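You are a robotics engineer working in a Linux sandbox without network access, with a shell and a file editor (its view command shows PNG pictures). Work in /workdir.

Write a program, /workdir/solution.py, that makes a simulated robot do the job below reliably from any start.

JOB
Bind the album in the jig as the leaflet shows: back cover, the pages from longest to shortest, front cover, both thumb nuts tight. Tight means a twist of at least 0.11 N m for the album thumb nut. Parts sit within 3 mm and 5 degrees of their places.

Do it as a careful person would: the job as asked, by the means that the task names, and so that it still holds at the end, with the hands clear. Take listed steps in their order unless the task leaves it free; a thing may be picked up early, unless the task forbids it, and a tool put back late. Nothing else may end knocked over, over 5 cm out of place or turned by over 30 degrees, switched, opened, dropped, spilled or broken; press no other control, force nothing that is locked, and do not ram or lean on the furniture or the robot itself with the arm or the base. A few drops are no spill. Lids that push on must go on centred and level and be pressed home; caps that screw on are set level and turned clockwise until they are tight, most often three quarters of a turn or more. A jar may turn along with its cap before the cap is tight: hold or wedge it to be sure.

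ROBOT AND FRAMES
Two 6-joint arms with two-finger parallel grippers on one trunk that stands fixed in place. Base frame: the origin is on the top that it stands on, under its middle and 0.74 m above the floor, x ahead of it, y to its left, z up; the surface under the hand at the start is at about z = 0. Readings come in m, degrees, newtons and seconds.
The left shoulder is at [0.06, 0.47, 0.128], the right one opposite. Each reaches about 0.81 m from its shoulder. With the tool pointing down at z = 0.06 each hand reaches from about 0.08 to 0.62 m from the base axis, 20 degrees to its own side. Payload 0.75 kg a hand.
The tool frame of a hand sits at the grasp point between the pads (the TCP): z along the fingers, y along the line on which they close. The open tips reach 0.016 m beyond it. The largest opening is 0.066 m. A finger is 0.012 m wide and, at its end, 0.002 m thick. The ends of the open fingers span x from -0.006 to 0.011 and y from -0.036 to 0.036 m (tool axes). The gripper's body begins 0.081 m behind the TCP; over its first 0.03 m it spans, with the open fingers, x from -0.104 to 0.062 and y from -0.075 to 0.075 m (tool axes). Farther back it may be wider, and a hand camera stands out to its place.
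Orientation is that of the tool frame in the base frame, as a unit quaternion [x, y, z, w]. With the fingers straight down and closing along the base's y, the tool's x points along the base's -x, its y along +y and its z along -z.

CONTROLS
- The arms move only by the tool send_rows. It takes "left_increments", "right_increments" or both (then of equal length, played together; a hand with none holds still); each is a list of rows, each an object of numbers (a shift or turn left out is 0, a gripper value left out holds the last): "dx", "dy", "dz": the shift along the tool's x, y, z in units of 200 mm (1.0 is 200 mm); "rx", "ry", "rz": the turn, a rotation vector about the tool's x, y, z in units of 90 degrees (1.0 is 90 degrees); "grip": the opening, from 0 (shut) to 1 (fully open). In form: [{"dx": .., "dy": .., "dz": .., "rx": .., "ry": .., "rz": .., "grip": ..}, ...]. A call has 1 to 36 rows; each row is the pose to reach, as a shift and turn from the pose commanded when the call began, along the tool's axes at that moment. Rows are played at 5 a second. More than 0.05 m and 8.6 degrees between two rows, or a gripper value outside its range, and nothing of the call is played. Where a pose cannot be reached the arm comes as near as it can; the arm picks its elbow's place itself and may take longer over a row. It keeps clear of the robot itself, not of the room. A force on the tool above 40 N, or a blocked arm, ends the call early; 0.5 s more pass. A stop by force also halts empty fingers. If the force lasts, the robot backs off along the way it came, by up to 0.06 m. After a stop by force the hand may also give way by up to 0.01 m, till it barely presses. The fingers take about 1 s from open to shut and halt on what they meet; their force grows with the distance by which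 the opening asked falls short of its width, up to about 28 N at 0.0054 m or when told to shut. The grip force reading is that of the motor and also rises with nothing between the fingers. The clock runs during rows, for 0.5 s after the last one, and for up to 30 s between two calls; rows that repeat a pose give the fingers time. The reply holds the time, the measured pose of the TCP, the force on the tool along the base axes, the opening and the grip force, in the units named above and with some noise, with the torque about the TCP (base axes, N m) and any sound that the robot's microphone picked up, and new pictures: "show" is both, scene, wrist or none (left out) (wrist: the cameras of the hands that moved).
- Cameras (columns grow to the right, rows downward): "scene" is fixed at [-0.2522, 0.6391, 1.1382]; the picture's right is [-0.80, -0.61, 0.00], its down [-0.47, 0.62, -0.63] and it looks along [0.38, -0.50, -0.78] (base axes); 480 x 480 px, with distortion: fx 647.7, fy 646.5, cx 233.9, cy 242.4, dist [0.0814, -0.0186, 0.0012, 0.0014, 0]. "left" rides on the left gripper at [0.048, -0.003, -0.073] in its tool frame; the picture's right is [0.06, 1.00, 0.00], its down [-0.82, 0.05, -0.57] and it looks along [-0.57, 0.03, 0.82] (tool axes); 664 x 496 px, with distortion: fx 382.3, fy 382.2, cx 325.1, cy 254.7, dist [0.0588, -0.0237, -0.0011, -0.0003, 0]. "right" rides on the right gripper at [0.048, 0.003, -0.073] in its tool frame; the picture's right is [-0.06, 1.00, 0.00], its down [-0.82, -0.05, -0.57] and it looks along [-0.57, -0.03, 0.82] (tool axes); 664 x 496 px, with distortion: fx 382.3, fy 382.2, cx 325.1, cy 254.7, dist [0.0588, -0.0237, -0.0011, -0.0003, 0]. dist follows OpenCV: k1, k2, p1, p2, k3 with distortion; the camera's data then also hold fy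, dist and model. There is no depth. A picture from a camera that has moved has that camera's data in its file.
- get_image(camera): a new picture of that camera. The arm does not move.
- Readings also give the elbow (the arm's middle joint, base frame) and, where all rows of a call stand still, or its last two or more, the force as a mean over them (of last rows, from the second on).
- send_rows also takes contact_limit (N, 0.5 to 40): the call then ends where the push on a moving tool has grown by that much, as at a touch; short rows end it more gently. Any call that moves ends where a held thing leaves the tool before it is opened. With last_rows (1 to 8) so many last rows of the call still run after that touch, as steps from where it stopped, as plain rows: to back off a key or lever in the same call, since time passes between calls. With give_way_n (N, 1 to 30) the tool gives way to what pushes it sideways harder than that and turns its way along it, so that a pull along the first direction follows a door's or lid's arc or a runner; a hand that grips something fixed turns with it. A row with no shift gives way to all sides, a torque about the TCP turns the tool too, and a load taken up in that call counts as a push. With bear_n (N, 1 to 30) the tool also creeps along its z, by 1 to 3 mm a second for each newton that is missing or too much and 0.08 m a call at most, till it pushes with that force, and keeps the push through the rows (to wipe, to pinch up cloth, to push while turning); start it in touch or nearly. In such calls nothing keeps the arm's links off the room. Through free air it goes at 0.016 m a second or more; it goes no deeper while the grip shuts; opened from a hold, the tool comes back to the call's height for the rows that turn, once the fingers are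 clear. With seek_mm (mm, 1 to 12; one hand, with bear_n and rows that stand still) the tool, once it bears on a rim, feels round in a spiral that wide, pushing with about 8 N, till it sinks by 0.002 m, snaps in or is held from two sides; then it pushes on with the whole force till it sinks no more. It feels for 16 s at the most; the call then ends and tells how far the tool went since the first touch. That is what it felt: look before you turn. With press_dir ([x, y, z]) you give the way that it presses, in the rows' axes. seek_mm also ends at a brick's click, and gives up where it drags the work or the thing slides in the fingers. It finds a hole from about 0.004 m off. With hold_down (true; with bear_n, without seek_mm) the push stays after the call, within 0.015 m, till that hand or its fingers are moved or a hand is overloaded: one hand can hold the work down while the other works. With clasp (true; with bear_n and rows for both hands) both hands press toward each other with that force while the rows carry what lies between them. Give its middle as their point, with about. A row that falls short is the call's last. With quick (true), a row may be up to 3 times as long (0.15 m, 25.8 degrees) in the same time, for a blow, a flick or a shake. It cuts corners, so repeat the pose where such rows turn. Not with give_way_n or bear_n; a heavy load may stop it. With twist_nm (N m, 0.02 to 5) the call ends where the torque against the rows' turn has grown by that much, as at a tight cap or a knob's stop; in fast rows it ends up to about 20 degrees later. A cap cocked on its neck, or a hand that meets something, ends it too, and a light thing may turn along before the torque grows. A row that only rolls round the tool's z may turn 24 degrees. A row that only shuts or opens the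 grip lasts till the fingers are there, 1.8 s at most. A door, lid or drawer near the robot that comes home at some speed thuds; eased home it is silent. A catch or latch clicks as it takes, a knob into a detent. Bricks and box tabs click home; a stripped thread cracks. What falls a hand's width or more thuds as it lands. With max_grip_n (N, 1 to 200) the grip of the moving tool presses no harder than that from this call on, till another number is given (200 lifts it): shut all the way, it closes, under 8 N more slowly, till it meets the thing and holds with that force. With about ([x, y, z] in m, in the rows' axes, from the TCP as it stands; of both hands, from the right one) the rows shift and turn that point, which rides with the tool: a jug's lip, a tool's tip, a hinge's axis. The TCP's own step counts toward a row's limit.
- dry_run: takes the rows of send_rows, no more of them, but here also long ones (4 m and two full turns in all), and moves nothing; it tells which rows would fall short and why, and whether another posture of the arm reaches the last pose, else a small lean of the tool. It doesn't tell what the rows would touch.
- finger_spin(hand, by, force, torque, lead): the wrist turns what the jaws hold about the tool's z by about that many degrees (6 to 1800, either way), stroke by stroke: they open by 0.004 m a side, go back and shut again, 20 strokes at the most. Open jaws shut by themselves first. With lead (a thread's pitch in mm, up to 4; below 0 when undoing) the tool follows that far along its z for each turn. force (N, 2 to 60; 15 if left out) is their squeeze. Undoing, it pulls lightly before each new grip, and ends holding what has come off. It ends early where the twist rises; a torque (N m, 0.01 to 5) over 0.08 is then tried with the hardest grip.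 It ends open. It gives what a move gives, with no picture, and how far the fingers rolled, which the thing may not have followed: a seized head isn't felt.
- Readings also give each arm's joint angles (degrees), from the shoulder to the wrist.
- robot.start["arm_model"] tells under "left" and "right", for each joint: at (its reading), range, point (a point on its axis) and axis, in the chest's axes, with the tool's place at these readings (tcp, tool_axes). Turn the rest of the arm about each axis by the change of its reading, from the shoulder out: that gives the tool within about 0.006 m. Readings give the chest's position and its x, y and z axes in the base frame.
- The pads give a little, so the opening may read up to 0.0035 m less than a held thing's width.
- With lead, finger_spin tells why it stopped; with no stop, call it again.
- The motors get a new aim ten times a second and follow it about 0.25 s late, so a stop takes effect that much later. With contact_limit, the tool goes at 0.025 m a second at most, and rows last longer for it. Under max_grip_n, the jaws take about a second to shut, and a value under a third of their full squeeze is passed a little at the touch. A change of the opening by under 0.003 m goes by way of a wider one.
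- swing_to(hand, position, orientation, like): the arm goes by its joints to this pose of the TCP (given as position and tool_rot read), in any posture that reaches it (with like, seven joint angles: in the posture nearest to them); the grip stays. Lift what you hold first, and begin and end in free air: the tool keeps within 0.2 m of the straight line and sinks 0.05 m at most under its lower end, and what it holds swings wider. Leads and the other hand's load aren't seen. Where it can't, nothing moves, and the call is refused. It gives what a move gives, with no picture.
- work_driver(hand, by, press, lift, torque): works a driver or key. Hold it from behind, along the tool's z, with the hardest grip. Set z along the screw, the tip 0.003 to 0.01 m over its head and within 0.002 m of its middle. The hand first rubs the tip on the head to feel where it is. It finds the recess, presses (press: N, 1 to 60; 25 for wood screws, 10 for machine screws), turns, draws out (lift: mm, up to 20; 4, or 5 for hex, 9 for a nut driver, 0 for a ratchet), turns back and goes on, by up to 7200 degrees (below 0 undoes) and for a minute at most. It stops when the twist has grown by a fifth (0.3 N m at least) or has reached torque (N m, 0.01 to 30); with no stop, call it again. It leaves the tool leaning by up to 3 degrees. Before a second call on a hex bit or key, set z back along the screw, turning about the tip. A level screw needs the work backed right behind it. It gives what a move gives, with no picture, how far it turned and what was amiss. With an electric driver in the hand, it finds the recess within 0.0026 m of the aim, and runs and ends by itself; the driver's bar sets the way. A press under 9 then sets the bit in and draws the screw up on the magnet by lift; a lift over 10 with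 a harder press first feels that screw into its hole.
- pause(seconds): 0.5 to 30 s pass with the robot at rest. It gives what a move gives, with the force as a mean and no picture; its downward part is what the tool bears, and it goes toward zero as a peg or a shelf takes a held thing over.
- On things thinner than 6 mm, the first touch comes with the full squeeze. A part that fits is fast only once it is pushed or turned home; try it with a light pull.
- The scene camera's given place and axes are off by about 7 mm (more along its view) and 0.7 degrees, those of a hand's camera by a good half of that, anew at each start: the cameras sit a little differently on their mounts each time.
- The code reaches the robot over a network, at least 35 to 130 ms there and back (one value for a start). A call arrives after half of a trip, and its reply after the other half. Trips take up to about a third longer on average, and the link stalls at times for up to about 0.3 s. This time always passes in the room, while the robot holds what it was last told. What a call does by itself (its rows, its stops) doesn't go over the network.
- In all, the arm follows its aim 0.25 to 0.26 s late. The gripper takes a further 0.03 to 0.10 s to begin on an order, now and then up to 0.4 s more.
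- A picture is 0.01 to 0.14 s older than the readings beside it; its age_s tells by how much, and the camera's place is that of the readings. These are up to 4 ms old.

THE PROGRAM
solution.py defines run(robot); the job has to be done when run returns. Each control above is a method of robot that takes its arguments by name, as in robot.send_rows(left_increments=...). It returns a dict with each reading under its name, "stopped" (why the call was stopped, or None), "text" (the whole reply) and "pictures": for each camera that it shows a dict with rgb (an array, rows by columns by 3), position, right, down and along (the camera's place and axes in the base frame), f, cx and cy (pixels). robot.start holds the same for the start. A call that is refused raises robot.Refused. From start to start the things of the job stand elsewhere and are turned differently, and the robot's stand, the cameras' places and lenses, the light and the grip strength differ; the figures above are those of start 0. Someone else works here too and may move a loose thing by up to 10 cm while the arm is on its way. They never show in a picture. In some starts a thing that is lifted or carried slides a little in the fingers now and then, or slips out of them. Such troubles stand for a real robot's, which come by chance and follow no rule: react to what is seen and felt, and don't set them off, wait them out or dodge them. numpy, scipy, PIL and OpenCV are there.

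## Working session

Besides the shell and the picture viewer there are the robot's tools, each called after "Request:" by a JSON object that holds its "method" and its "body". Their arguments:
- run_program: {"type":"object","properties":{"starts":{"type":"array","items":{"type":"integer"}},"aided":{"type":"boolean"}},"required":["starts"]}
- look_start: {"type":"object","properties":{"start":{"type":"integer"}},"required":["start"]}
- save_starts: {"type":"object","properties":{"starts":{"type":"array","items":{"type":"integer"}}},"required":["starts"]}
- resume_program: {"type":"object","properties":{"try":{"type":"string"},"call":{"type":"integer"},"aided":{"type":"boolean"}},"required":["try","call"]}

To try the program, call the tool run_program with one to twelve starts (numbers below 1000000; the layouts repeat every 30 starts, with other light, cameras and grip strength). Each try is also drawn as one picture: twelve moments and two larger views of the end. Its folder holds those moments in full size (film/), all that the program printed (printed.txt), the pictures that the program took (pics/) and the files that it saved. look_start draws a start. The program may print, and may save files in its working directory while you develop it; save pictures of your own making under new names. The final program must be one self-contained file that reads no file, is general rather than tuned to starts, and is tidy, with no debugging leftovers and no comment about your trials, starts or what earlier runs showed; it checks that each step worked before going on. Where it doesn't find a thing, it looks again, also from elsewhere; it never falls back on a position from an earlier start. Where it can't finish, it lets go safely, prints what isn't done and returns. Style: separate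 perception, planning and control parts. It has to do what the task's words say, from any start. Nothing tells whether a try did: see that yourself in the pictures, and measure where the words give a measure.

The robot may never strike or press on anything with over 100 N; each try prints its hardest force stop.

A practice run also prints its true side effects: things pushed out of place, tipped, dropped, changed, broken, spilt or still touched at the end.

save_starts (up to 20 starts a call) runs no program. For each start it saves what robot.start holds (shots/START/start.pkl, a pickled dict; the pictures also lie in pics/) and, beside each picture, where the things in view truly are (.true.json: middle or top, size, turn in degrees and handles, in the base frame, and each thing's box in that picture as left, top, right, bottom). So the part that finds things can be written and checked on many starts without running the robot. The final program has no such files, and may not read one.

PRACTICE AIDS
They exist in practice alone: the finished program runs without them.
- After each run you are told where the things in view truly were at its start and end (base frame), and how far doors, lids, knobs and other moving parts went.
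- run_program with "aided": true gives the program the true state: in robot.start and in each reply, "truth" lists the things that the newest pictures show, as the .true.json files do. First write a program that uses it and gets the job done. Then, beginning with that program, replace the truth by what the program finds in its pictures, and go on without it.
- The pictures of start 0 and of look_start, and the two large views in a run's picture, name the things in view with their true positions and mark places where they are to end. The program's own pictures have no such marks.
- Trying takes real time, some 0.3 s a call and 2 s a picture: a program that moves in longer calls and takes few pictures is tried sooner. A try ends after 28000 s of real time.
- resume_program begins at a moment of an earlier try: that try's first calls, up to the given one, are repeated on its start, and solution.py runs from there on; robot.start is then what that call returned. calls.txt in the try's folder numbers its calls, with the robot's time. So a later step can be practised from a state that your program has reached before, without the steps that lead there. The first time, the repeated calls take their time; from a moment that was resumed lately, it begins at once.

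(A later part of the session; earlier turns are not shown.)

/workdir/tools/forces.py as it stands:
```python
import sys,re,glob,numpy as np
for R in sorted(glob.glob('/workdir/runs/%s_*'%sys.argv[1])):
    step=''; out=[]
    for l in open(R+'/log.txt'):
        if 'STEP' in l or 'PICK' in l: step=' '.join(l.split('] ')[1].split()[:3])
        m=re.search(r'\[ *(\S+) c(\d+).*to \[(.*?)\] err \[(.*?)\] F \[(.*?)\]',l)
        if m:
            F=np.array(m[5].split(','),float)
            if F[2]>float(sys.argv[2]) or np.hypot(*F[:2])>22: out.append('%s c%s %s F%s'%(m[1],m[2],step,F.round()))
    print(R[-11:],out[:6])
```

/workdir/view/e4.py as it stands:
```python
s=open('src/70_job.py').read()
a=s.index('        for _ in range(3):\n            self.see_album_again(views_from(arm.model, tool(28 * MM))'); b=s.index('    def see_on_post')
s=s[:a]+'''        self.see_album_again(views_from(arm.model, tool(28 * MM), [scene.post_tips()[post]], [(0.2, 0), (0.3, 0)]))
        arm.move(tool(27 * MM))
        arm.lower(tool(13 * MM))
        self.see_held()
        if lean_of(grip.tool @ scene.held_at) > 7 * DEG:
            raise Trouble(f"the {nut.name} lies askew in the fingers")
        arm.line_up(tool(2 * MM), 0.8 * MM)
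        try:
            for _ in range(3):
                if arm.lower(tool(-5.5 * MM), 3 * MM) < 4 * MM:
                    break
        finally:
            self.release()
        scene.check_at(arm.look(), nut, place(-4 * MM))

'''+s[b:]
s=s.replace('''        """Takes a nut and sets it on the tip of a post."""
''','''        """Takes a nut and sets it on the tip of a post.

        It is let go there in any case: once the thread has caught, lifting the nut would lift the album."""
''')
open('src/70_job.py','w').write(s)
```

```bash
cd /workdir && sed -n '/def set_on/,/def see_on_post/p' src/70_job.py; ls -la --time-style=full-iso src view/e*.py | cut -c30-; diff <(sed -n '/def set_on/,/def see_on_post/p' runs/044_start109/solution.py) <(sed -n '/def set_on/,/def see_on_post/p' runs/043_start13/solution.py) && echo same; diff <(cat src/*.py) <(head -n $(cat src/*.py | wc -l) runs/043_start13/solution.py) | head -70
```

```text
    def set_on(self, nut):
        """Takes a nut and sets it on the tip of a post."""
        scene = self.scene
        post = plan_post(self.models, scene, nut)
        grip = self.grip_for(nut, shift(*scene.post_tips()[post]))
        arm = self.use(grip.side)

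        def place(height):
            """The nut's pose with its underside this high above the tip."""
            return raised(facing_out(arm.model, scene.post_tips()[post]), height)

        def tool(height):
            return place(height) @ pose(grip.tool[:3, :3]) @ shift(*-scene.held_at[:3, 3])

        self.see_album(arm, place(0) @ grip.tool)
        self.pick(arm, nut, grip)
        for _ in range(3):
            self.see_album_again(views_from(arm.model, tool(28 * MM), [scene.post_tips()[post]], [(0.2, 0), (0.3, 0)]))
            arm.move(tool(27 * MM))
            arm.lower(tool(13 * MM))
            self.see_held()
            if lean_of(grip.tool @ scene.held_at) > 7 * DEG:
                raise Trouble(f"the {nut.name} lies askew in the fingers")
            arm.line_up(tool(2 * MM), 0.8 * MM)
            arm.lower(tool(-5.5 * MM), 3 * MM)
            self.see_held()
            if (arm.tool() @ scene.held_at - place(0))[2, 3] < -1.8 * MM:
                self.release()
                scene.check_at(arm.look(), nut, place(-4 * MM))
                return
            print(f"the {nut.name} has missed its post; lifting it again")
            arm.rise(CARRY_HEIGHT + NUT_DEPTH)
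            self.see_held()
        raise Trouble(f"the {nut.name} does not go on its post")

    def see_on_post(self, arm, nut):
 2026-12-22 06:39:22.774688009 +0000 view/e1.py
 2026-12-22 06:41:35.550692585 +0000 view/e2.py
 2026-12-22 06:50:58.934712001 +0000 view/e3.py
 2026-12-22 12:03:00.021940119 +0000 view/e4.py



96 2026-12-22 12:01:37.160200866 +0000 .
96 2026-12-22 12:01:42.500201092 +0000 ..
60 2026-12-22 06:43:20.419617573 +0000 10_geometry.py
90 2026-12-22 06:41:35.643934214 +0000 20_things.py
48 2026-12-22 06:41:35.642596153 +0000 30_perception.py
32 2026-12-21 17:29:17.966466314 +0000 40_calibration.py
15 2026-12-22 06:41:35.646052845 +0000 45_scene.py
12 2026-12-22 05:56:26.377904888 +0000 50_planning.py
52 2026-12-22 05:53:15.825661200 +0000 60_control.py
20 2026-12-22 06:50:58.992342776 +0000 70_job.py
same
```

```bash
cd /workdir && sed -i "s/tool(28 \* MM))'); b=/tool(28 * MM)'); b=/" view/e4.py && python3 view/e4.py && sed -n '/def set_on/,/def see_on_post/p' src/70_job.py; python3 tools/twist.py 044; python3 tools/forces.py 044 12; python3 tools/seton.py 44 | cut -c1-220 | head -1
```

```text
    def set_on(self, nut):
        """Takes a nut and sets it on the tip of a post.

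        It is let go there in any case: once the thread has caught, lifting the nut would lift the album."""
        scene = self.scene
        post = plan_post(self.models, scene, nut)
        grip = self.grip_for(nut, shift(*scene.post_tips()[post]))
        arm = self.use(grip.side)

        def place(height):
            """The nut's pose with its underside this high above the tip."""
            return raised(facing_out(arm.model, scene.post_tips()[post]), height)

        def tool(height):
            return place(height) @ pose(grip.tool[:3, :3]) @ shift(*-scene.held_at[:3, 3])

        self.see_album(arm, place(0) @ grip.tool)
        self.pick(arm, nut, grip)
        self.see_album_again(views_from(arm.model, tool(28 * MM), [scene.post_tips()[post]], [(0.2, 0), (0.3, 0)]))
        arm.move(tool(27 * MM))
        arm.lower(tool(13 * MM))
        self.see_held()
        if lean_of(grip.tool @ scene.held_at) > 7 * DEG:
            raise Trouble(f"the {nut.name} lies askew in the fingers")
        arm.line_up(tool(2 * MM), 0.8 * MM)
        try:
            for _ in range(3):
                if arm.lower(tool(-5.5 * MM), 3 * MM) < 4 * MM:
                    break
        finally:
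            self.release()
        scene.check_at(arm.look(), nut, place(-4 * MM))

    def see_on_post(self, arm, nut):
start109 fr 0.11 last 0.04 0.05 0.11 0.07 0.27 h -0.0 n11 | fr 0.09 last 0.04 0.08 -0.01 0.17 0.29 h -0.0 n10
start110 fr 0.07 last 0.10 0.11 0.10 0.20 0.06 h -0.0 n10 | fr 0.08 last 0.34 h -0.1 n2 | fr 0.10 last 0.08 0.01 0.12 0.21 0.25 h -0.0 n11
start111 fr 0.09 last 0.16 0.10 0.09 0.18 0.34 h -0.8 n11 | fr 0.08 last 0.00 -0.00 0.01 0.11 0.27 h -0.6 n11
start112 fr 0.08 last 0.11 0.26 0.15 0.18 0.26 h 0.1 n11 | fr 0.08 last 0.12 0.07 0.12 0.15 0.32 h -0.2 n10
start113 fr 0.10 last 0.08 0.04 0.12 0.22 0.19 h -0.1 n10 | fr 0.08 last -0.01 0.18 0.17 0.12 0.40 h 0.3 n10
start114 fr 0.08 last 0.10 0.11 0.10 0.07 0.29 h 0.1 n12 | fr 0.09 last 0.02 0.10 0.08 0.14 0.27 h 0.5 n13
start116 fr 0.05 last 0.05 0.04 0.13 0.09 0.28 h 0.6 n11 | fr 0.07 last 0.05 0.09 0.19 0.19 0.39 h 0.4 n12
start117 fr 0.11 last 0.05 0.13 0.07 0.21 0.18 h -0.1 n10 | fr 0.07 last 0.16 0.07 0.15 0.21 0.38 h -0.1 n11
start118 fr 0.08 last 0.14 0.06 -0.01 0.20 0.07 h -0.2 n10 | fr 0.07 last 0.35 h -0.1 n3 | fr 0.10 last 0.12 0.07 0.19 0.16 0.42 h 0.2 n10
start119 fr 0.08 last 0.06 0.19 0.09 0.14 0.28 h -0.3 n10 | fr 0.07 last 0.14 0.04 0.14 0.23 0.34 h 0.2 n11
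start120 fr 0.09 last 0.07 0.23 0.03 0.24 0.35 h 0.1 n12 | fr 0.08 last 0.13 0.04 0.23 0.11 0.32 h -0.1 n11
start133 fr 0.08 last 0.08 0.12 0.11 0.19 0.30 h 1.1 n10 | fr 0.08 last -0.02 0.14 0.12 0.22 0.31 h -0.1 n10
44_start109 []
44_start110 []
44_start111 []
44_start112 []
44_start113 []
44_start114 []
44_start116 []
44_start117 []
44_start118 []
44_start119 []
44_start120 []
44_start133 []
24 [-4.1, -3.6, -3.5, -3.5, -3.5, -3.4, -3.4, -3.3, -3.3, -3.3, -3.2, -3.2, -3.2, -3.1, -3.1, -3.1, -3.0, -2.9, -2.9, -2.7, -2.6, -2.3, -2.3, -2.1]
```

```bash
cd /workdir && for s in 110 118 117; do echo == $s; grep -n -B6 -A1 "PRINT" runs/044_start$s/log.txt | grep -v "TEXT\|STOPPED" | cut -c1-175 | tail -16; done
```

```text
== 110
791-[735.3 c543 p92]   follow 1 q6 139.5 twist 0.166 None [ 258.09   21.49   71.78 -105.39    0.8 ] F [-0.4, -1.8, 4.8] gap 0.0205
792-[736.0 c544 p92]   follow 1 q6 125.3 twist 0.268 None [ 256.61   19.91   71.36 -119.78    0.99] F [-0.4, -1.4, 3.4] gap 0.02
793-[736.8 c545 p92]   follow 1 q6 109.8 twist 0.129 None [ 254.56   19.92   71.36 -135.48    0.96] F [-1.0, -0.8, 3.2] gap 0.0193
794-[737.5 c546 p92]   follow 1 q6 94.4 twist 0.105 None [ 253.69   18.71   71.36 -150.97    1.05] F [-0.6, -5.1, 2.7] gap 0.0001
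797:[738.2 c547 p92] PRINT the left arm stopped: stopped in row 1 (left hand): the held thing left the tool; the commanded pose is now the measured one
798-[739.6 c548 p92]   opening l 35 -> 0.0347 0.1
== 118
472-[521.4 c324 p63]     fit second thumb nut 0.92 97/43 d [ 0.12  0.74  0.18 -0.21 -0.   -0.03] sd [0.32 1.68 1.06 0.51 0.56 2.99]
473-[521.4 c324 p63]     fit post 0.91 21/23 d [-1.29 -0.01 -0.01  0.   -0.01  0.  ] sd [0.07 0.1  0.1  0.1  0.1  0.1 ]
474-[521.4 c324 p63]   noticed [('orange page', array([335.93,  -6.75,  38.74, -89.92,   0.01]))] misfits [1.56 1.11]
475-[521.4 c324 p63]   album [335.77  -6.83  39.55 -90.09   0.18]
478:[523.5 c325 p63] PRINT the left arm stopped: stopped in row 4 (left hand): the held thing left the tool; the commanded pose is now the measured one
479-[527.7 c327 p63]   opening l 66 -> 0.066 0.1
--
774-[833.9 c541 p90]   follow 1 q6 -142.1 twist 0.070 None [354.81 -24.75  72.05  15.85   1.1 ] F [1.0, 1.8, 6.5] gap 0.0203
775-[834.7 c542 p90]   follow 1 q6 -127.4 twist 0.278 None [355.4  -24.6   71.93   1.2    1.18] F [1.2, -0.7, 5.2] gap 0.0205
776-[835.5 c543 p90]   follow 1 q6 -112.0 twist 0.149 None [357.18 -25.31  71.81 -14.4    1.28] F [1.3, -1.0, 5.3] gap 0.0194
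777-[836.3 c544 p90]   follow 1 q6 -97.4 twist 0.325 None [361.87 -29.13  71.39 -29.51   1.27] F [-0.7, -5.1, 2.5] gap 0.0121
780:[837.5 c545 p90] PRINT the right arm stopped: stopped in row 1 (right hand): the held thing left the tool; the commanded pose is now the measured one
781-[838.9 c546 p90]   opening r 35 -> 0.0348 0.2
== 117
590-[571.4 c394 p76]     fit first thumb nut 0.75 76/40 d [-0.68  3.26 -0.75  0.05  0.3   0.17] sd [0.24 0.3  0.62 0.8  0.8  2.98]
591-[571.4 c394 p76]   noticed [('front cover', array([287.68,   1.95,  44.7 , -90.54,   0.01]))] misfits [3.12 1.47]
592-[573.4 c395 p76]   move l to [185.75 195.06  55.33 114.61   0.  ] err [-0.88 -1.96 -2.82 -0.08 -0.24  0.46] F [-0.5, -1.1, 3.5]
593-[574.5 c397 p77]   find first thumb nut pic 77 False
594-[574.5 c397 p77]     fit first thumb nut 0.00 0/41 d [-0.  0.  0. -0.  0. -0.] sd [4. 4. 2. 1. 1. 3.]
595-[574.5 c397 p77]   noticed [] misfits []
596:[574.5 c397 p77] PRINT the first thumb nut is not seen where it was
597-[576.9 c398 p77]   move l to [184.77 193.3   96.8  114.15   0.14] err [-0.4   1.15  0.08  0.05  0.23 -0.06] F [0.4, 0.4, -3.1]
```

```bash
cd /workdir && ls && cat build.sh && wc -l src/*.py && awk 'length>120' src/*.py | head && cat src/70_job.py
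```

```text
__pycache__
build.sh
dev
pics
runs
shots
solution.py
src
start0
tools
view
#!/bin/bash
# build.sh [final] | [resume RUN CALL] [extra files]
cd /workdir
if [ "$1" = final ]; then cat src/*.py > solution.py
elif [ "$1" = resume ]; then
  python3 -c "import base64,zlib;print('\n_CALL=$3\n_STATE=%r'%base64.b64encode(zlib.compress(open('runs/$2/state_%04d.pkl'%$3,'rb').read())))" > view/state.py
  shift 3; cat src/*.py view/state.py "$@" dev/debug.py > solution.py
else cat src/*.py "$@" dev/debug.py > solution.py; fi
python3 -m py_compile solution.py && wc -l solution.py
  133 src/10_geometry.py
  124 src/20_things.py
  407 src/30_perception.py
   93 src/40_calibration.py
  248 src/45_scene.py
  255 src/50_planning.py
  227 src/60_control.py
  403 src/70_job.py
 1890 total


# ======================================================================================
# The job
# ======================================================================================

ATTEMPTS = 10
TIGHT = 0.11                # N m


class Binder:
    def __init__(self, robot):
        self.arms = {side: Arm(robot, side) for side in ("left", "right")}
        self.models = {side: arm.model for side, arm in self.arms.items()}
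        self.scene = Scene()
        self.heading = None         # of the album
        self.holder, self.way_back = None, None
        self.to_do = self.scene.sheets + self.scene.nuts
        self.slips = dict.fromkeys(self.scene.nuts, 0)      # of the fingers on a nut that resists

    def use(self, side):
        """The arm of this side, with the other one out of its way."""
        self.arms["right" if side == "left" else "left"].park()
        return self.arms[side]

    # ---- looking ----

    def survey(self):
        shots = []
        for side in ("right", "left"):
            arm, taken = self.use(side), []
            for tool in survey_poses(side):
                arm.travel(tool)
                taken.append((arm.picture(), arm.q, arm.gap))
            arm.white = np.median([view.white() for view, _, _ in taken], 0)
            arm.model.mount = fit_fingers([(view, gap) for view, _, gap in taken], arm.model.mount)
            shots += [arm.shot(*entry) for entry in taken]
        self.scene.first_sight(shots)
        for thing in self.scene.things:
            any(thing.landmark or self.scene.find(shot, thing) for shot in shots)

    def locate(self, thing):
        """Looks for a thing from one place after another, unless it is known where it is."""
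        if thing.landmark:
            return
        near = np.array([0.25, 0, 0]) if thing.pose is None else thing.pose[:3, 3]
        for side, tool in search_poses(self.models, near):
            arm = self.use(side)
            arm.travel(tool)
            if self.scene.find(arm.look(), thing):
                return
        raise Trouble(f"the {thing.name} is not found")

    def see(self, thing, shots, afresh=False):
        """Makes sure that one of the pictures shows a thing about where it was."""
        before = thing.pose
        if not any(thing.landmark and thing in self.scene.notice(shot, thing if afresh else None) for shot in shots):
            thing.lose()
            raise Trouble(f"the {thing.name} is not seen where it was")
        if distance(before, thing.pose) > 10 * MM:
            raise Trouble(f"the {thing.name} has moved")

    def see_loose(self, arm, thing):
        """Makes sure that a part that is to be picked up lies as it seemed to."""
        shot = arm.look()
        if thing.is_round and not self.scene.check_attitude(shot, thing):
            raise Trouble(f"the {thing.name} lies another way than it seemed")
        self.see(thing, [shot])
        if thing.is_round and self.scene.post_under(thing) is not None:
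            raise Trouble(f"the {thing.name} is on a post already")

    def see_album(self, arm, tool):
        """Measures the album with the empty hand, held as it will be for the next part."""
        scene = self.scene
        middle = scene.post_tips().mean(0) if len(scene.album.posts) else scene.album.pose[:3, 3]
        arm.travel(views_from(arm.model, raised(tool, VIEW_HEIGHT - tool[2, 3]), [middle], [(0.42, 0)])[0])
        self.see(scene.album, [arm.look()], afresh=True)

    def see_album_again(self, tools):
        """Checks on the album past the held part, from the first of these poses that shows it."""
        def shots():
            for tool in tools[:3]:
                if self.scene.album.landmark:
                    self.carry(tool)
                    yield self.see_held()

        self.see(self.scene.album, shots())

    def see_held(self):
        shot = self.holder.look()
        if not self.holder.holds() or not self.scene.check_held(shot):
            raise Trouble(f"the {self.scene.held.name} is not seen in the fingers")
        return shot

    # ---- handling ----

    def pick(self, arm, thing, grip, spot=None):
        """Takes a thing up. It would be put back as it lay, unless another spot is given for that."""
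        def tool():
            wanted = resting(thing, arm.model, grip.swing) @ grip.tool
            floor = thing.ground()[2, 3] if thing.is_round or lean_of(thing.pose) > 10 * DEG else 0.0
            return raised(wanted, max(0, floor - 1 * MM - lowest_tip(wanted, arm.gap)))

        def up():
            return -tool()[:3, 2] if thing.is_round else resting(thing, arm.model)[:3, 2]

        def above(height):
            return raised(tool(), height / up()[2], up())

        width = 2 * NUT_RADIUS if thing.is_round else SHEET_WIDTH
        arm.travel(above(max(70 * MM, CARRY_HEIGHT + FINGERTIP - tool()[2, 3])))
        self.see_loose(arm, thing)
        arm.move(above(28 * MM), 20 * MM)
        self.see_loose(arm, thing)
        if thing.is_round:
            arm.set_opening(NUT_OPENING)
        arm.line_up(above((14 if thing.is_round else 8) * MM), 1.5 * MM, up())
        if arm.lower(tool(), up=up()) > 7 * MM:
            arm.move(above(28 * MM), 15 * MM)
            raise Trouble(f"the fingers did not get down to the {thing.name}")
        lying = resting(thing, arm.model, grip.swing)
        held_at = inv(arm.tool()) @ lying
        held_at[1, 3] = 0
        self.holder, self.way_back = arm, (lying if spot is None else spot) @ inv(held_at)
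        if spot is None and not self.scene.over_album(lying):
            thing.home = lying
        thing.lose()
        self.scene.held, self.scene.held_at = thing, held_at
        arm.set_opening(0)
        if not width - 6 * MM < arm.gap < width + 3 * MM:
            self.release()
            raise Trouble(f"the fingers did not close on the {thing.name}")
        arm.rise(arm.tool()[2, 3] + 20 * MM)
        self.see_held()

    def carry(self, tool):
        """Travels with the held part, keeping its lowest corner above everything."""
        load = apply(self.holder.tool() @ self.scene.held_at, self.scene.held.corners())
        self.holder.travel(tool, max(FINGERTIP, self.holder.tool()[2, 3] - load[:, 2].min()))

    def release(self):
        """Lets go and draws the hand up."""
        arm, thing = self.holder, self.scene.held
        thing.last_pose = arm.tool() @ self.scene.held_at
        self.holder, self.scene.held = None, None
        arm.withdraw(NUT_OPENING if thing.is_round else arm.FULL_OPENING)

    def put_back(self):
        """Takes the held part back to where it lay, if it is still between the fingers, and opens them."""
        arm, tool = self.holder, self.way_back
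        arm.rest(1.0)
        if arm.holds():
            self.carry(raised(tool, max(70 * MM, CARRY_HEIGHT + FINGERTIP - tool[2, 3])))
            try:
                arm.move(raised(tool, 20 * MM), 20 * MM)
                arm.lower(raised(tool, 1 * MM))
            except Trouble as trouble:
                print(trouble)
        self.release()

    def recover(self):
        """Brings both hands back to open and empty."""
        if self.holder:
            self.put_back()
        for arm in self.arms.values():
            if arm.gap < arm.FULL_OPENING - 5 * MM:
                arm.withdraw(NUT_OPENING)

    # ---- the steps ----

    def stack(self, sheet):
        scene = self.scene
        self.locate(sheet)
        if not self.is_seated(sheet):
            self.take_off(sheet)
            self.locate(scene.album)
            if self.heading is None:
                self.heading = plan_album(self.models, scene)
            grip = self.grip_for(sheet, self.place_of(sheet))
            arm = self.use(grip.side)
            self.see_album(arm, self.place_of(sheet) @ grip.tool)
            self.pick(arm, sheet, grip)
            self.lay_in(arm, sheet, grip.lean)
            self.release()
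            scene.check_at(arm.look(), sheet, self.place_of(sheet))
            if not self.is_seated(sheet):
                sheet.lose()
                raise Trouble(f"the {sheet.name} does not seem to be seated")
        scene.put_on_top(sheet, self.place_of(sheet))

    def place_of(self, sheet):
        return sheet_place(self.scene, sheet, self.heading)

    def grip_for(self, part, place):
        grip = (plan_nut if part.is_round else plan_sheet)(self.models, self.scene, part, place)
        if not np.isfinite(grip.cost):
            raise Trouble(f"no arm can take the {part.name} to its place")
        return grip

    def is_seated(self, sheet):
        """Whether a sheet lies so that it cannot but be in the jig, or round both posts."""
        if not sheet.landmark or self.heading is None:
            return False
        off = unstep(inv(self.place_of(sheet)) @ sheet.pose)
        return (abs(off) < (spread(5, 3.5, 3.5, 4) if sheet.holes else spread(3.5, 1.8, 2.2, 3))).all()

    def take_off(self, part):
        """Takes a part that lies amiss on the album back to where it came from."""
        if self.scene.over_album(part.pose) and part.home is not None:
            grip = self.grip_for(part, part.home)
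            arm = self.use(grip.side)
            self.pick(arm, part, grip, facing_out(arm.model, part.home[:3, 3]) if part.is_round else part.home)
            self.put_back()
            self.locate(part)

    def lay_in(self, arm, sheet, lean):
        """Lowers the held sheet into the jig or over the posts, to where it can be let go."""
        scene, entry = self.scene, entry_height(sheet)

        def wanted(height):
            return raised(tipped(self.place_of(sheet), lean), height - sheet.seat)

        def tool(height):
            return wanted(height) @ inv(scene.held_at)

        def follows(height):
            self.see_held()
            off = unstep(inv(wanted(height)) @ arm.tool() @ scene.held_at)
            return off[2] < 2.5 * MM and np.linalg.norm(off[3:5]) < 4 * DEG

        for _ in range(3):
            marks = scene.post_tips() if sheet.holes else apply(scene.album.pose, box((-0.085, 0.085), [0], [entry]))
            beside = [(0.24, -0.55), (0.24, 0.55)]
            self.see_album_again(views_from(arm.model, tool(CARRY_HEIGHT + 5 * MM), marks, beside))
            end = release_height(sheet, inv(scene.held_at), lean)
            if end > entry - 1.5 * MM or np.isinf(strain(arm.model, tool(entry), tool(entry + 20 * MM), reserve=0.5)):
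                raise Trouble(f"the {sheet.name} lies badly in the fingers")
            arm.move(tool(entry + 27 * MM))
            arm.lower(tool(entry + 13 * MM))
            self.see_held()
            arm.line_up(tool(entry + 3 * MM), 1.0 * MM)
            midway = max(entry - 6.5 * MM, end)
            arm.lower(tool(midway), 5 * MM)
            if follows(midway):
                arm.lower(tool(end), 9 * MM)
                return
            print(f"the {sheet.name} is caught; lifting it again")
            arm.rise(CARRY_HEIGHT + FINGERTIP)
            self.see_held()
        raise Trouble(f"the {sheet.name} does not go down")

    def fasten(self, nut):
        scene = self.scene
        self.locate(scene.album)
        if nut not in scene.on_post:
            self.locate(nut)
            if is_upright(nut.pose) and scene.post_under(nut) is None:
                self.take_off(nut)
            for _ in range(2):
                if not is_upright(nut.pose):
                    self.turn_up(nut)
            if not is_upright(nut.pose):
                raise Trouble(f"the {nut.name} does not stand upright")
            if scene.post_under(nut) is None:
                self.set_on(nut)
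            if scene.post_under(nut) is None:
                raise Trouble(f"the {nut.name} does not sit on a post")
            scene.on_post[nut] = scene.post_under(nut)
        self.tighten(nut)

    def turn_up(self, nut):
        """Turns a toppled nut by a quarter: from its head onto its side, or from its side onto its collar."""
        grip, spot = plan_righting(self.models, self.scene, nut)
        if np.isinf(grip.cost):
            raise Trouble(f"no arm can turn the {nut.name} upright")
        self.pick(self.use(grip.side), nut, grip, spot)
        self.put_back()
        self.locate(nut)

    def set_on(self, nut):
        """Takes a nut and sets it on the tip of a post.

        It is let go there in any case: once the thread has caught, lifting the nut would lift the album."""
        scene = self.scene
        post = plan_post(self.models, scene, nut)
        grip = self.grip_for(nut, shift(*scene.post_tips()[post]))
        arm = self.use(grip.side)

        def place(height):
            """The nut's pose with its underside this high above the tip."""
            return raised(facing_out(arm.model, scene.post_tips()[post]), height)

        def tool(height):
            return place(height) @ pose(grip.tool[:3, :3]) @ shift(*-scene.held_at[:3, 3])

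        self.see_album(arm, place(0) @ grip.tool)
        self.pick(arm, nut, grip)
        self.see_album_again(views_from(arm.model, tool(28 * MM), [scene.post_tips()[post]], [(0.2, 0), (0.3, 0)]))
        arm.move(tool(27 * MM))
        arm.lower(tool(13 * MM))
        self.see_held()
        if lean_of(grip.tool @ scene.held_at) > 7 * DEG:
            raise Trouble(f"the {nut.name} lies askew in the fingers")
        arm.line_up(tool(2 * MM), 0.8 * MM)
        try:
            for _ in range(3):
                if arm.lower(tool(-5.5 * MM), 3 * MM) < 4 * MM:
                    break
        finally:
            self.release()
        scene.check_at(arm.look(), nut, place(-4 * MM))

    def see_on_post(self, arm, nut):
        """Measures a nut on its post; returns how far it is above its seat."""
        scene, shot = self.scene, arm.look()
        if nut not in scene.notice(shot, nut):
            nut.lose()
            scene.check_at(shot, nut, level(*scene.post_tips()[scene.on_post[nut]][:2], nut.seat + 3 * MM, 0))
        if scene.post_under(nut) != scene.on_post[nut]:
            del scene.on_post[nut]
            raise Trouble(f"the {nut.name} is not seen on its post")
        return nut.pose[2, 3] - nut.seat

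    def reach_round(self, arm, nut):
        """Brings the open fingers round a nut on its post."""
        for _ in range(5):
            self.see_on_post(arm, nut)
            tool = screwing_pose(arm.model, nut.pose[:3, 3])
            off = unstep(inv(tool) @ arm.tool())
            if (abs(off) < spread(1.8, 2.5, 1.3, 10)).all():
                return
            arm.rise(tool[2, 3] + 18 * MM)
            arm.line_up(raised(tool, 1 * MM), 1.2 * MM)
            arm.lower(tool)
        raise Trouble(f"the fingers do not get round the {nut.name}")

    def tighten(self, nut):
        """Screws a nut down stroke by stroke, and goes by the twist once it is near the cover."""
        scene = self.scene
        tip = scene.post_tips()[scene.on_post[nut]]
        side, cost = screwing_side(self.models, tip)
        if not np.isfinite(cost):
            raise Trouble(f"no arm reaches down to the {nut.name}")
        arm = self.use(side)
        arm.travel(raised(screwing_pose(arm.model, tip), 22 * MM))
        arm.set_opening(NUT_OPENING)
        idle = Stroke(arm)
        friction = [idle.turn_free(angle) for angle in np.arange(1, 6) * 50 * DEG]
        idle.turn_free(0)
        for _ in range(16):
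            self.reach_round(arm, nut)
            stroke = Stroke(arm)
            arm.set_opening(0)
            if not abs(arm.gap - 2 * NUT_RADIUS) < 4 * MM:
                raise Trouble(f"the fingers did not close on the {nut.name}")
            if free_turn(nut) > 0 and not self.slips[nut]:
                friction.append(stroke.screw(min(free_turn(nut), STROKE)))
            wanted = TIGHT * max(1.8 * 0.9 ** self.slips[nut], 1.1)
            twist = self.wind(stroke, np.median(friction), wanted)
            stroke.let_go()
            if twist > wanted:
                arm.withdraw(NUT_OPENING)
                return
            self.slips[nut] += twist > 0
            stroke.turn_free(0)
        raise Trouble(f"the {nut.name} does not get tight")

    def wind(self, stroke, friction, wanted):
        """Turns a nut until it takes the wanted twist or the fingers slip; returns that twist, or 0 if it runs free."""
        twists = [0.0]
        while stroke.angle < STROKE - 5 * DEG:
            twists.append(stroke.screw(15 * DEG) - friction)
            twist = max(np.mean(twists[-2:]), 0.75 * twists[-1])
            if twist > wanted or min(twists[-4:]) > TIGHT / 2:
                return twist
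        return 0.0

    def finish(self):
        for arm in self.arms.values():
            arm.park()

    def persist(self, action, *arguments):
        """Tries an action again and again, each time with open and empty hands; tells whether it worked."""
        for _ in range(ATTEMPTS):
            try:
                self.recover()
                action(*arguments)
                return True
            except Trouble as trouble:
                print(trouble)
        return False

    def bind(self):
        if self.persist(self.survey):
            while self.to_do and self.persist(self.fasten if self.to_do[0].is_round else self.stack, self.to_do[0]):
                self.to_do.pop(0)
        self.persist(self.finish)
        if self.to_do:
            print("not done:", ", ".join(part.name for part in self.to_do))


def run(robot):
    Binder(robot).bind()
```

```bash
cd /workdir && cat src/60_control.py && cat src/20_things.py
```

```text
# ======================================================================================
# Control: moving one arm to true poses through its soft, sticky joints
# ======================================================================================

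class Trouble(Exception):
    """A step did not work out."""


class Arm:
    TRAIL = np.array([0.18, 0.47, 0.36, 0.08, 0.08, 0.25]) * DEG            # of a moving joint behind its aim
    ONWARD_ERROR = np.array([0.03, 0.04, 0.05, 0.05, 0.05, 0.1]) * DEG      # of a step that keeps its way
    REVERSAL_ERROR = np.array([0.06, 0.2, 0.15, 0.12, 0.12, 0.2]) * DEG
    LEARNING = np.array([0.7, 0.5, 0.5, 0.5, 0.5, 0.7])
    CARE = spread(0.4, 1.5, 0.3, 0.4)                                       # errors of the fingers that weigh alike
    FULL_OPENING = 66 * MM

    def __init__(self, robot, side):
        self.robot, self.side = robot, side
        start = robot.start
        self.kinematics = Kinematics(start["arm_model"][side], np.array(start["chest position"]))
        self.read(start)
        picture = start["pictures"][side]
        axes = Rotation.from_matrix(np.array([picture[key] for key in ("right", "down", "along")]).T)
        mount = inv(self.kinematics.forward(self.q)) @ pose(axes.as_matrix(), picture["position"])
        self.model = ArmModel(self.kinematics, mount)
        self.aim, self.way, self.bias = self.q.copy(), np.zeros(6), np.zeros(6)
        self.white, self.parked = None, False

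    def read(self, reply):
        rotation = Rotation.from_quat(reply[self.side + "_tool_rot"]).as_matrix()
        self.q = self.kinematics.inverse(pose(rotation, reply[self.side + "_position"]))
        self.gap = reply[self.side + "_finger_gap"]
        self.twist = -rotation[:, 2] @ reply[self.side + "_torque"]
        return reply

    def tool(self):
        return self.model.tool(self.q)

    def holds(self):
        """Whether something keeps the shut fingers apart."""
        return self.gap > 10 * MM

    def rest(self, seconds):
        self.read(self.robot.pause(seconds=seconds))

    def picture(self):
        self.rest(0.5)
        return View(self.robot.get_image(camera=self.side)["pictures"][self.side])

    def shot(self, view, q, gap):
        view.sort_materials(self.white, inv(self.model.mount), gap)
        return Shot(self.model, q, view)

    def look(self):
        view = self.picture()
        return self.shot(view, self.q, self.gap)

    def send(self, rows, **options):
        self.parked = False
        try:
            reply = self.read(self.robot.send_rows(**{self.side + "_increments": rows}, **options))
        except self.robot.Refused as reason:
            raise Trouble(f"a move of the {self.side} arm was refused: {reason}")
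        if reply["stopped"]:
            self.aim, self.way = self.q.copy(), np.zeros(6)
            raise Trouble(f"the {self.side} arm stopped: {reply['stopped']}")

    def follow(self, path, **options):
        """Leads the aim through up to 36 poses."""
        rows = unstep(inv(self.kinematics.forward(self.aim)) @ path)
        for before, row in zip(rows, rows[1:]):
            if before[3:] @ row[3:] < -1:
                row[3:] -= 2 * np.pi * unit(row[3:])
        rows /= np.repeat((0.2, 90 * DEG), 3)
        self.send([dict(zip(("dx", "dy", "dz", "rx", "ry", "rz"), map(float, row))) for row in rows], **options)
        self.aim = self.kinematics.inverse(path[-1])

    def set_opening(self, gap):
        self.send([{"grip": float(np.clip(gap / self.FULL_OPENING, 0, 1))}] * 2)

    def drive(self, aim, stride):
        """Moves the aim there in a straight line, easing in and out, by at most this much a row."""
        origin = self.aim
        ends = self.kinematics.forward(np.array([origin, aim]))
        swing = abs(aim - origin)[[0, 3, 5]].sum() + abs((aim - origin)[[1, 2, 4]].sum())
        length = max(distance(*ends) / stride, swing / (7 * DEG))
        shares = np.interp(np.linspace(0, 1, int(length * 1.25) + 2)[1:], (0, 0.2, 0.8, 1), (0, 0.125, 0.875, 1))
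        path = self.kinematics.forward(origin + shares[:, None] * (aim - origin))
        path[:, :3, 3] = ends[0, :3, 3] + shares[:, None] * (ends[1] - ends[0])[:3, 3]
        path = np.concatenate([path, path[-1:]])
        for first in range(0, len(path), 36):
            self.follow(path[first:first + 36])

    def lag(self, q, way):
        """How far the joints rest behind their aims after moving this way; the shoulder's lag goes with its load."""
        angles = q * self.kinematics.sense
        load = np.sin(angles[1] + self.kinematics.crook) + np.sin(angles[1] + angles[2])
        lag = self.TRAIL * way
        lag[1] = load * (lag[1] - 1.05 * DEG * self.kinematics.sense[1])
        return lag

    def goal_for(self, tool):
        """Joint readings for a pose, and which joints are to move.

        A joint stays put where that promises less error, unless it has to turn that way for going down anyhow."""
        exact = self.model.readings_for(tool)
        down = self.model.readings_for(raised(tool, -10 * MM)) - exact
        tips = self.kinematics.forward(exact + 1e-6 * np.eye(7, 6, -1)) @ shift(z=FINGERTIP)
        slopes = (unstep(inv(tips[0]) @ tips[1:]) / 1e-6 / self.CARE).T
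        choices = []
        for moving in map(np.array, product((False, True), repeat=6)):
            change = np.where(moving, 0, self.q - exact)
            change[moving] = -np.linalg.pinv(slopes[:, moving]) @ slopes @ change
            way = np.sign(exact + change - self.q)
            onward = (way == self.way) | (way * down > 0.1 * DEG)
            errors = slopes * np.where(onward, self.ONWARD_ERROR, self.REVERSAL_ERROR) * moving
            cost = np.linalg.norm(np.r_[slopes @ change, errors.ravel(), change / (3 * DEG)])
            choices.append((cost, exact + change, moving))
        return min(choices, key=lambda choice: choice[0])[1:]

    def move(self, tool, stride=35 * MM):
        """One move to a pose. Each joint's aim leads by its lag, and by what else it has lately fallen short."""
        goal, moving = self.goal_for(tool)
        self.bias += self.LEARNING * (self.aim - self.q - self.lag(self.q, self.way) - self.bias)
        self.way = np.where(moving, np.sign(goal - self.q), self.way)
        lead = np.clip(self.bias + self.lag(goal, self.way), -2.5 * DEG, 2.5 * DEG)
        self.drive(np.where(moving, goal + lead, self.aim), stride)

    def miss(self, tool, up):
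        """How far the fingers are beside a pose, a turn counting at 30 mm, and how far above it."""
        now = self.tool()
        off = (now - tool)[:3, 3]
        return np.linalg.norm(np.r_[np.cross(off, up), 30 * MM * unstep(inv(now) @ tool)[3:]]), off @ up

    def lower(self, tool, stride=7 * MM, up=UP):
        """Goes down to a pose in short, corrected steps; returns how far above it something held the hand up."""
        stuck = 0
        while stuck < 2:
            height = self.miss(tool, up)[1]
            if height < 1 * MM:
                break
            wanted = height / np.ceil(height / stride)
            self.move(raised(tool, height - wanted, up), 8 * MM)
            stuck = stuck + 1 if height - self.miss(tool, up)[1] < 0.3 * wanted else 0
        return self.miss(tool, up)[1]

    def line_up(self, tool, tolerance, up=UP):
        """Creeps down towards a pose until the fingers are right above it. Joints that keep their way run true."""
        for _ in range(4):
            self.lower(raised(tool, 5 * MM, up), up=up)
            for _ in range(6):
                beside, height = self.miss(tool, up)
                if beside < tolerance:
                    return
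                if height < 0.5 * MM:
                    break
                self.move(raised(tool, height - 1.5 * MM, up))
            self.move(raised(tool, 20 * MM, up))
        raise Trouble(f"the {self.side} hand could not be lined up")

    def rise(self, height):
        """Lifts the TCP straight up to at least this height."""
        tool = self.tool()
        if tool[2, 3] < height - 3 * MM:
            self.move(raised(tool, height - tool[2, 3]), 15 * MM)

    def withdraw(self, gap):
        """Opens the fingers this far, draws them up and then opens them fully."""
        self.set_opening(gap)
        self.rise(VIEW_HEIGHT)
        if gap < self.FULL_OPENING:
            self.set_opening(self.FULL_OPENING)

    def travel(self, tool, depth=FINGERTIP):
        """Goes to a pose in free air; depth is how far the fingers or their load reach down below the TCP."""
        if np.linalg.norm((self.tool() - tool)[:2, 3]) > 15 * MM:
            self.rise(CARRY_HEIGHT + depth)
        self.move(tool)

    def park(self):
        if not self.parked:
            self.travel(parking_pose(self.side))
            self.parked = True


class Stroke:
    """One turn of the wrist round a nut, to and fro.

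    The wrist's lead bears the weight of the camera, so it turns with the hand; the arm's lead does not."""

    PUSH, REST = 5.5 * MM, 2 * MM   # how far the aim lies beyond the fingers: to press a little, or not

    def __init__(self, arm):
        self.arm, self.angle, self.sunk = arm, 0.0, 0.0
        self.lead = arm.aim - arm.q - arm.lag(arm.q, arm.way) + arm.lag(arm.q, 0)
        self.start = arm.kinematics.forward(arm.q)
        self.sag = inv(self.start) @ arm.kinematics.forward(arm.q + self.lead * (0, 0, 0, 1, 1, 0))

    def go(self, angles, depths):
        kinematics = self.arm.kinematics
        poses = self.start @ turn("z", np.array(angles)) @ pose(pos=np.outer(depths, (0, 0, 1))) @ self.sag
        aims = kinematics.inverse(poses) + self.lead * (1, 1, 1, 0, 0, 0)
        self.angle, self.arm.way = angles[-1], np.zeros(6)
        self.arm.follow(kinematics.forward(aims), quick=True)

    def steps_to(self, angle):
        return np.linspace(self.angle, angle, int(abs(angle - self.angle) / (22 * DEG)) + 2)[1:]

    def turn_free(self, angle):
        """Turns the open fingers to this angle; returns the twist that is read."""
        angles = self.steps_to(angle)
        self.go(angles, np.full(len(angles), self.sunk + self.REST))
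        return self.arm.twist

    def screw(self, angle):
        """Turns clockwise by this much and follows the thread with a light push; returns the twist that is read."""
        angles = self.steps_to(self.angle + angle)
        depths = angles / (2 * np.pi) * THREAD_PITCH
        self.sunk = depths[-1]
        self.go(angles, depths + self.PUSH)
        return self.arm.twist

    def let_go(self):
        self.turn_free(self.angle)
        self.arm.set_opening(NUT_OPENING)


# ======================================================================================
# The things of the job. Each has its origin in the middle of its underside.
# ======================================================================================

SHEETS = [("back cover", "brown", 176 * MM), ("purple page", "purple", 168 * MM), ("blue page", "blue", 158 * MM),
          ("green page", "green", 148 * MM), ("yellow page", "gold", 138 * MM), ("orange page", "orange", 128 * MM),
          ("red page", "red", 118 * MM), ("front cover", "cream", 108 * MM)]
SHEET_WIDTH, PAGE_THICKNESS, BACK_THICKNESS = 56 * MM, 3 * MM, 4.5 * MM
HOLES_FROM_END, HOLES_FROM_MIDDLE, HOLE_RADIUS = (24 * MM, 84 * MM), 19 * MM, 3.85 * MM
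POST_RADIUS, THREAD_START, POST_TOP, THREAD_PITCH = 3 * MM, 23 * MM, 35 * MM, 1 * MM
NUT_RADIUS, NUT_HEIGHT, NUT_FACE, NUT_BORE = 10.6 * MM, 14 * MM, 10.05 * MM, 3.26 * MM
COLLAR_RADIUS, COLLAR_HEIGHT, NUT_MIDDLE = 8 * MM, 4 * MM, 8 * MM
BED_WIDTH, BED_TOP, RAIL_TOP, BOARD_TOP = 38 * MM, 22.2 * MM, 16 * MM, 6 * MM


class Solid:
    """A convex body of one material, or of None where it mirrors what is around it."""

    def __init__(self, material, points):
        self.material, self.points = material, np.array(points, float)
        self.planes = np.unique(ConvexHull(self.points).equations.round(9), axis=0)

    def moved(self, t):
        return Solid(self.material, apply(t, self.points))

    def hit(self, origins, directions):
        """How far along each ray the body begins; infinite where the ray misses it."""
        slope = directions @ self.planes[:, :3].T
        height = origins @ self.planes[:, :3].T + self.planes[:, 3]
        along = -height / np.where(slope == 0, 1e-12, slope)
        enter = np.where(slope < 0, along, -np.inf).max(-1)
        leave = np.where(slope >= 0, along, np.inf).min(-1)
        return np.where((enter < leave) & (enter > 0), enter, np.inf)


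def box(xs, ys, zs):
    return [(x, y, z) for x in xs for y in ys for z in zs]


def circle(x, y, z, radius, count=32):
    angles = np.arange(count) * 2 * np.pi / count
    return np.c_[x + radius * np.cos(angles), y + radius * np.sin(angles), np.full(count, z)]


class Thing:
    """Some solids. While they are found they have a landmark; else their pose is only where they were last.

    Home is where it was last picked up, other than from the album.
    Holes are (x, y, z, radius) in its top or underside; a negative radius stands for the rim of a round face.
    The seat is the height at which it lies in the finished album. Once it is the album's top, it
    carries the rest of the album under it, and the posts (x, y) are where they come through it."""

    def __init__(self, name, solids, holes=(), seat=0.0, is_round=False):
        self.name, self.solids, self.holes = name, list(solids), list(holes)
        self.seat, self.is_round = seat, is_round
        self.under, self.posts = [], np.zeros((0, 2))
        self.landmark, self.last_pose, self.home = None, None, None

    @property
    def pose(self):
        return self.landmark.pose if self.landmark else self.last_pose

    def lose(self):
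        self.landmark, self.last_pose = None, self.pose

    def corners(self):
        return np.vstack([solid.points for solid in self.solids + self.under])

    def ground(self):
        """The level pose right under its middle, at the height of its lowest corner."""
        corners = apply(self.pose, self.corners())
        return level(*corners.mean(0)[:2], corners[:, 2].min(), 0)


def binding_points(sheet):
    """The middles (x, y) of a sheet's two holes or posts, the one near its flush end first."""
    return np.array([(sheet.solids[0].points[:, 0].min() + x, HOLES_FROM_MIDDLE) for x in HOLES_FROM_END])


def make_post():
    foot, thread, neck = (circle(0, 0, z, POST_RADIUS, 16) for z in (BACK_THICKNESS, THREAD_START, POST_TOP - 3 * MM))
    tip = circle(0, 0, POST_TOP, POST_RADIUS / 2, 16)
    return Thing("post", [Solid(None, np.vstack([foot, thread])), Solid("gold", np.vstack([thread, neck, tip]))])


def make_sheet(number, name, material, length):
    thickness = PAGE_THICKNESS if number else BACK_THICKNESS
    plate = box((-length / 2, length / 2), (-SHEET_WIDTH / 2, SHEET_WIDTH / 2), (0, thickness))
    sheet = Thing(name, [Solid(material, plate)], seat=BED_TOP + BACK_THICKNESS + number * PAGE_THICKNESS - thickness)
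    if number:
        sheet.holes = [(x, y, thickness, HOLE_RADIUS) for x, y in binding_points(sheet)]
    else:
        sheet.posts = binding_points(sheet)
        sheet.solids += [solid.moved(shift(x, y)) for x, y in sheet.posts for solid in make_post().solids]
    return sheet


def make_nut(name):
    def brass(*rings):
        return Solid("gold", np.vstack([circle(0, 0, z, radius) for z, radius in rings]))

    head = brass((COLLAR_HEIGHT, NUT_RADIUS), (NUT_HEIGHT - 1 * MM, NUT_RADIUS), (NUT_HEIGHT, NUT_FACE))
    collar = brass((0, COLLAR_RADIUS), (NUT_HEIGHT / 2, COLLAR_RADIUS))
    rims = [(NUT_HEIGHT, NUT_BORE), (NUT_HEIGHT, -NUT_FACE), (0, NUT_BORE), (0, -COLLAR_RADIUS)]
    seat = BED_TOP + BACK_THICKNESS + (len(SHEETS) - 1) * PAGE_THICKNESS
    return Thing(name, [head, collar], [(0, 0, z, radius) for z, radius in rims], seat, is_round=True)


def make_jig():
    def wood(*boxes):
        return Solid("wood", np.vstack([box(*spans) for spans in boxes]) * MM)

    solids = [wood([(-88, 88), (-BED_WIDTH / 2 / MM, BED_WIDTH / 2 / MM), (10.2, BED_TOP / MM)])]
    for e in (-1, 1):
        solids.append(wood([(89.1 * e, 97.2 * e), (-36.1, 36.1), (10.2, 25.9)],
                           [(90.2 * e, 97.2 * e), (-36.1, 36.1), [27]]))
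        for s in (-1, 1):
            solids.append(wood([(76.4 * e, 89.1 * e), (28.9 * s, 36.1 * s), (10.2, 25.9)],
                               [(76.4 * e, 89.1 * e), (30 * s, 36.1 * s), [27]]))
    jig = Thing("jig", solids)
    jig.under = [Solid("grey", np.array(box((-100, 100), (-42, 42), (0, 10))) * MM)]
    return jig
```

```bash
cd /workdir && cat tools/twist.py; python3 tools/twist.py 044 | tail -60; ls runs | tail -15
```

```text
import sys,re,glob,numpy as np
for R in sorted(glob.glob('/workdir/runs/%s_*'%sys.argv[1])):
    L=open(R+'/log.txt').read()
    parts=re.split(r'\] STEP ',L); out=[]
    for p in parts:
        f=re.findall(r'follow (\d+) q6 (\S+) twist (\S+) None',p)
        if not f: continue
        small=[float(t) for n,q,t in f if int(n)==1]
        fr=np.median([float(t) for n,q,t in f[:5]]+[float(t) for n,q,t in f[5:] if int(n)>3 and float(t)>0.02])
        h=re.findall(r'height (\S+) in hand',p)
        out.append('fr %.2f last %s h %s n%d'%(fr,' '.join('%.2f'%(t-fr) for t in small[-6:-1]),h[-1] if h else '',len(h)))
    print(R[-8:],' | '.join(out))
start109 fr 0.11 last 0.04 0.05 0.11 0.07 0.27 h -0.0 n11 | fr 0.09 last 0.04 0.08 -0.01 0.17 0.29 h -0.0 n10
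start110 fr 0.07 last 0.10 0.11 0.10 0.20 0.06 h -0.0 n10 | fr 0.08 last 0.34 h -0.1 n2 | fr 0.10 last 0.08 0.01 0.12 0.21 0.25 h -0.0 n11
start111 fr 0.09 last 0.16 0.10 0.09 0.18 0.34 h -0.8 n11 | fr 0.08 last 0.00 -0.00 0.01 0.11 0.27 h -0.6 n11
start112 fr 0.08 last 0.11 0.26 0.15 0.18 0.26 h 0.1 n11 | fr 0.08 last 0.12 0.07 0.12 0.15 0.32 h -0.2 n10
start113 fr 0.10 last 0.08 0.04 0.12 0.22 0.19 h -0.1 n10 | fr 0.08 last -0.01 0.18 0.17 0.12 0.40 h 0.3 n10
start114 fr 0.08 last 0.10 0.11 0.10 0.07 0.29 h 0.1 n12 | fr 0.09 last 0.02 0.10 0.08 0.14 0.27 h 0.5 n13
start116 fr 0.05 last 0.05 0.04 0.13 0.09 0.28 h 0.6 n11 | fr 0.07 last 0.05 0.09 0.19 0.19 0.39 h 0.4 n12
start117 fr 0.11 last 0.05 0.13 0.07 0.21 0.18 h -0.1 n10 | fr 0.07 last 0.16 0.07 0.15 0.21 0.38 h -0.1 n11
start118 fr 0.08 last 0.14 0.06 -0.01 0.20 0.07 h -0.2 n10 | fr 0.07 last 0.35 h -0.1 n3 | fr 0.10 last 0.12 0.07 0.19 0.16 0.42 h 0.2 n10
start119 fr 0.08 last 0.06 0.19 0.09 0.14 0.28 h -0.3 n10 | fr 0.07 last 0.14 0.04 0.14 0.23 0.34 h 0.2 n11
start120 fr 0.09 last 0.07 0.23 0.03 0.24 0.35 h 0.1 n12 | fr 0.08 last 0.13 0.04 0.23 0.11 0.32 h -0.1 n11
start133 fr 0.08 last 0.08 0.12 0.11 0.19 0.30 h 1.1 n10 | fr 0.08 last -0.02 0.14 0.12 0.22 0.31 h -0.1 n10
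043_start5
043_start8
043_start97
044_start109
044_start110
044_start111
044_start112
044_start113
044_start114
044_start116
044_start117
044_start118
044_start119
044_start120
044_start133
```

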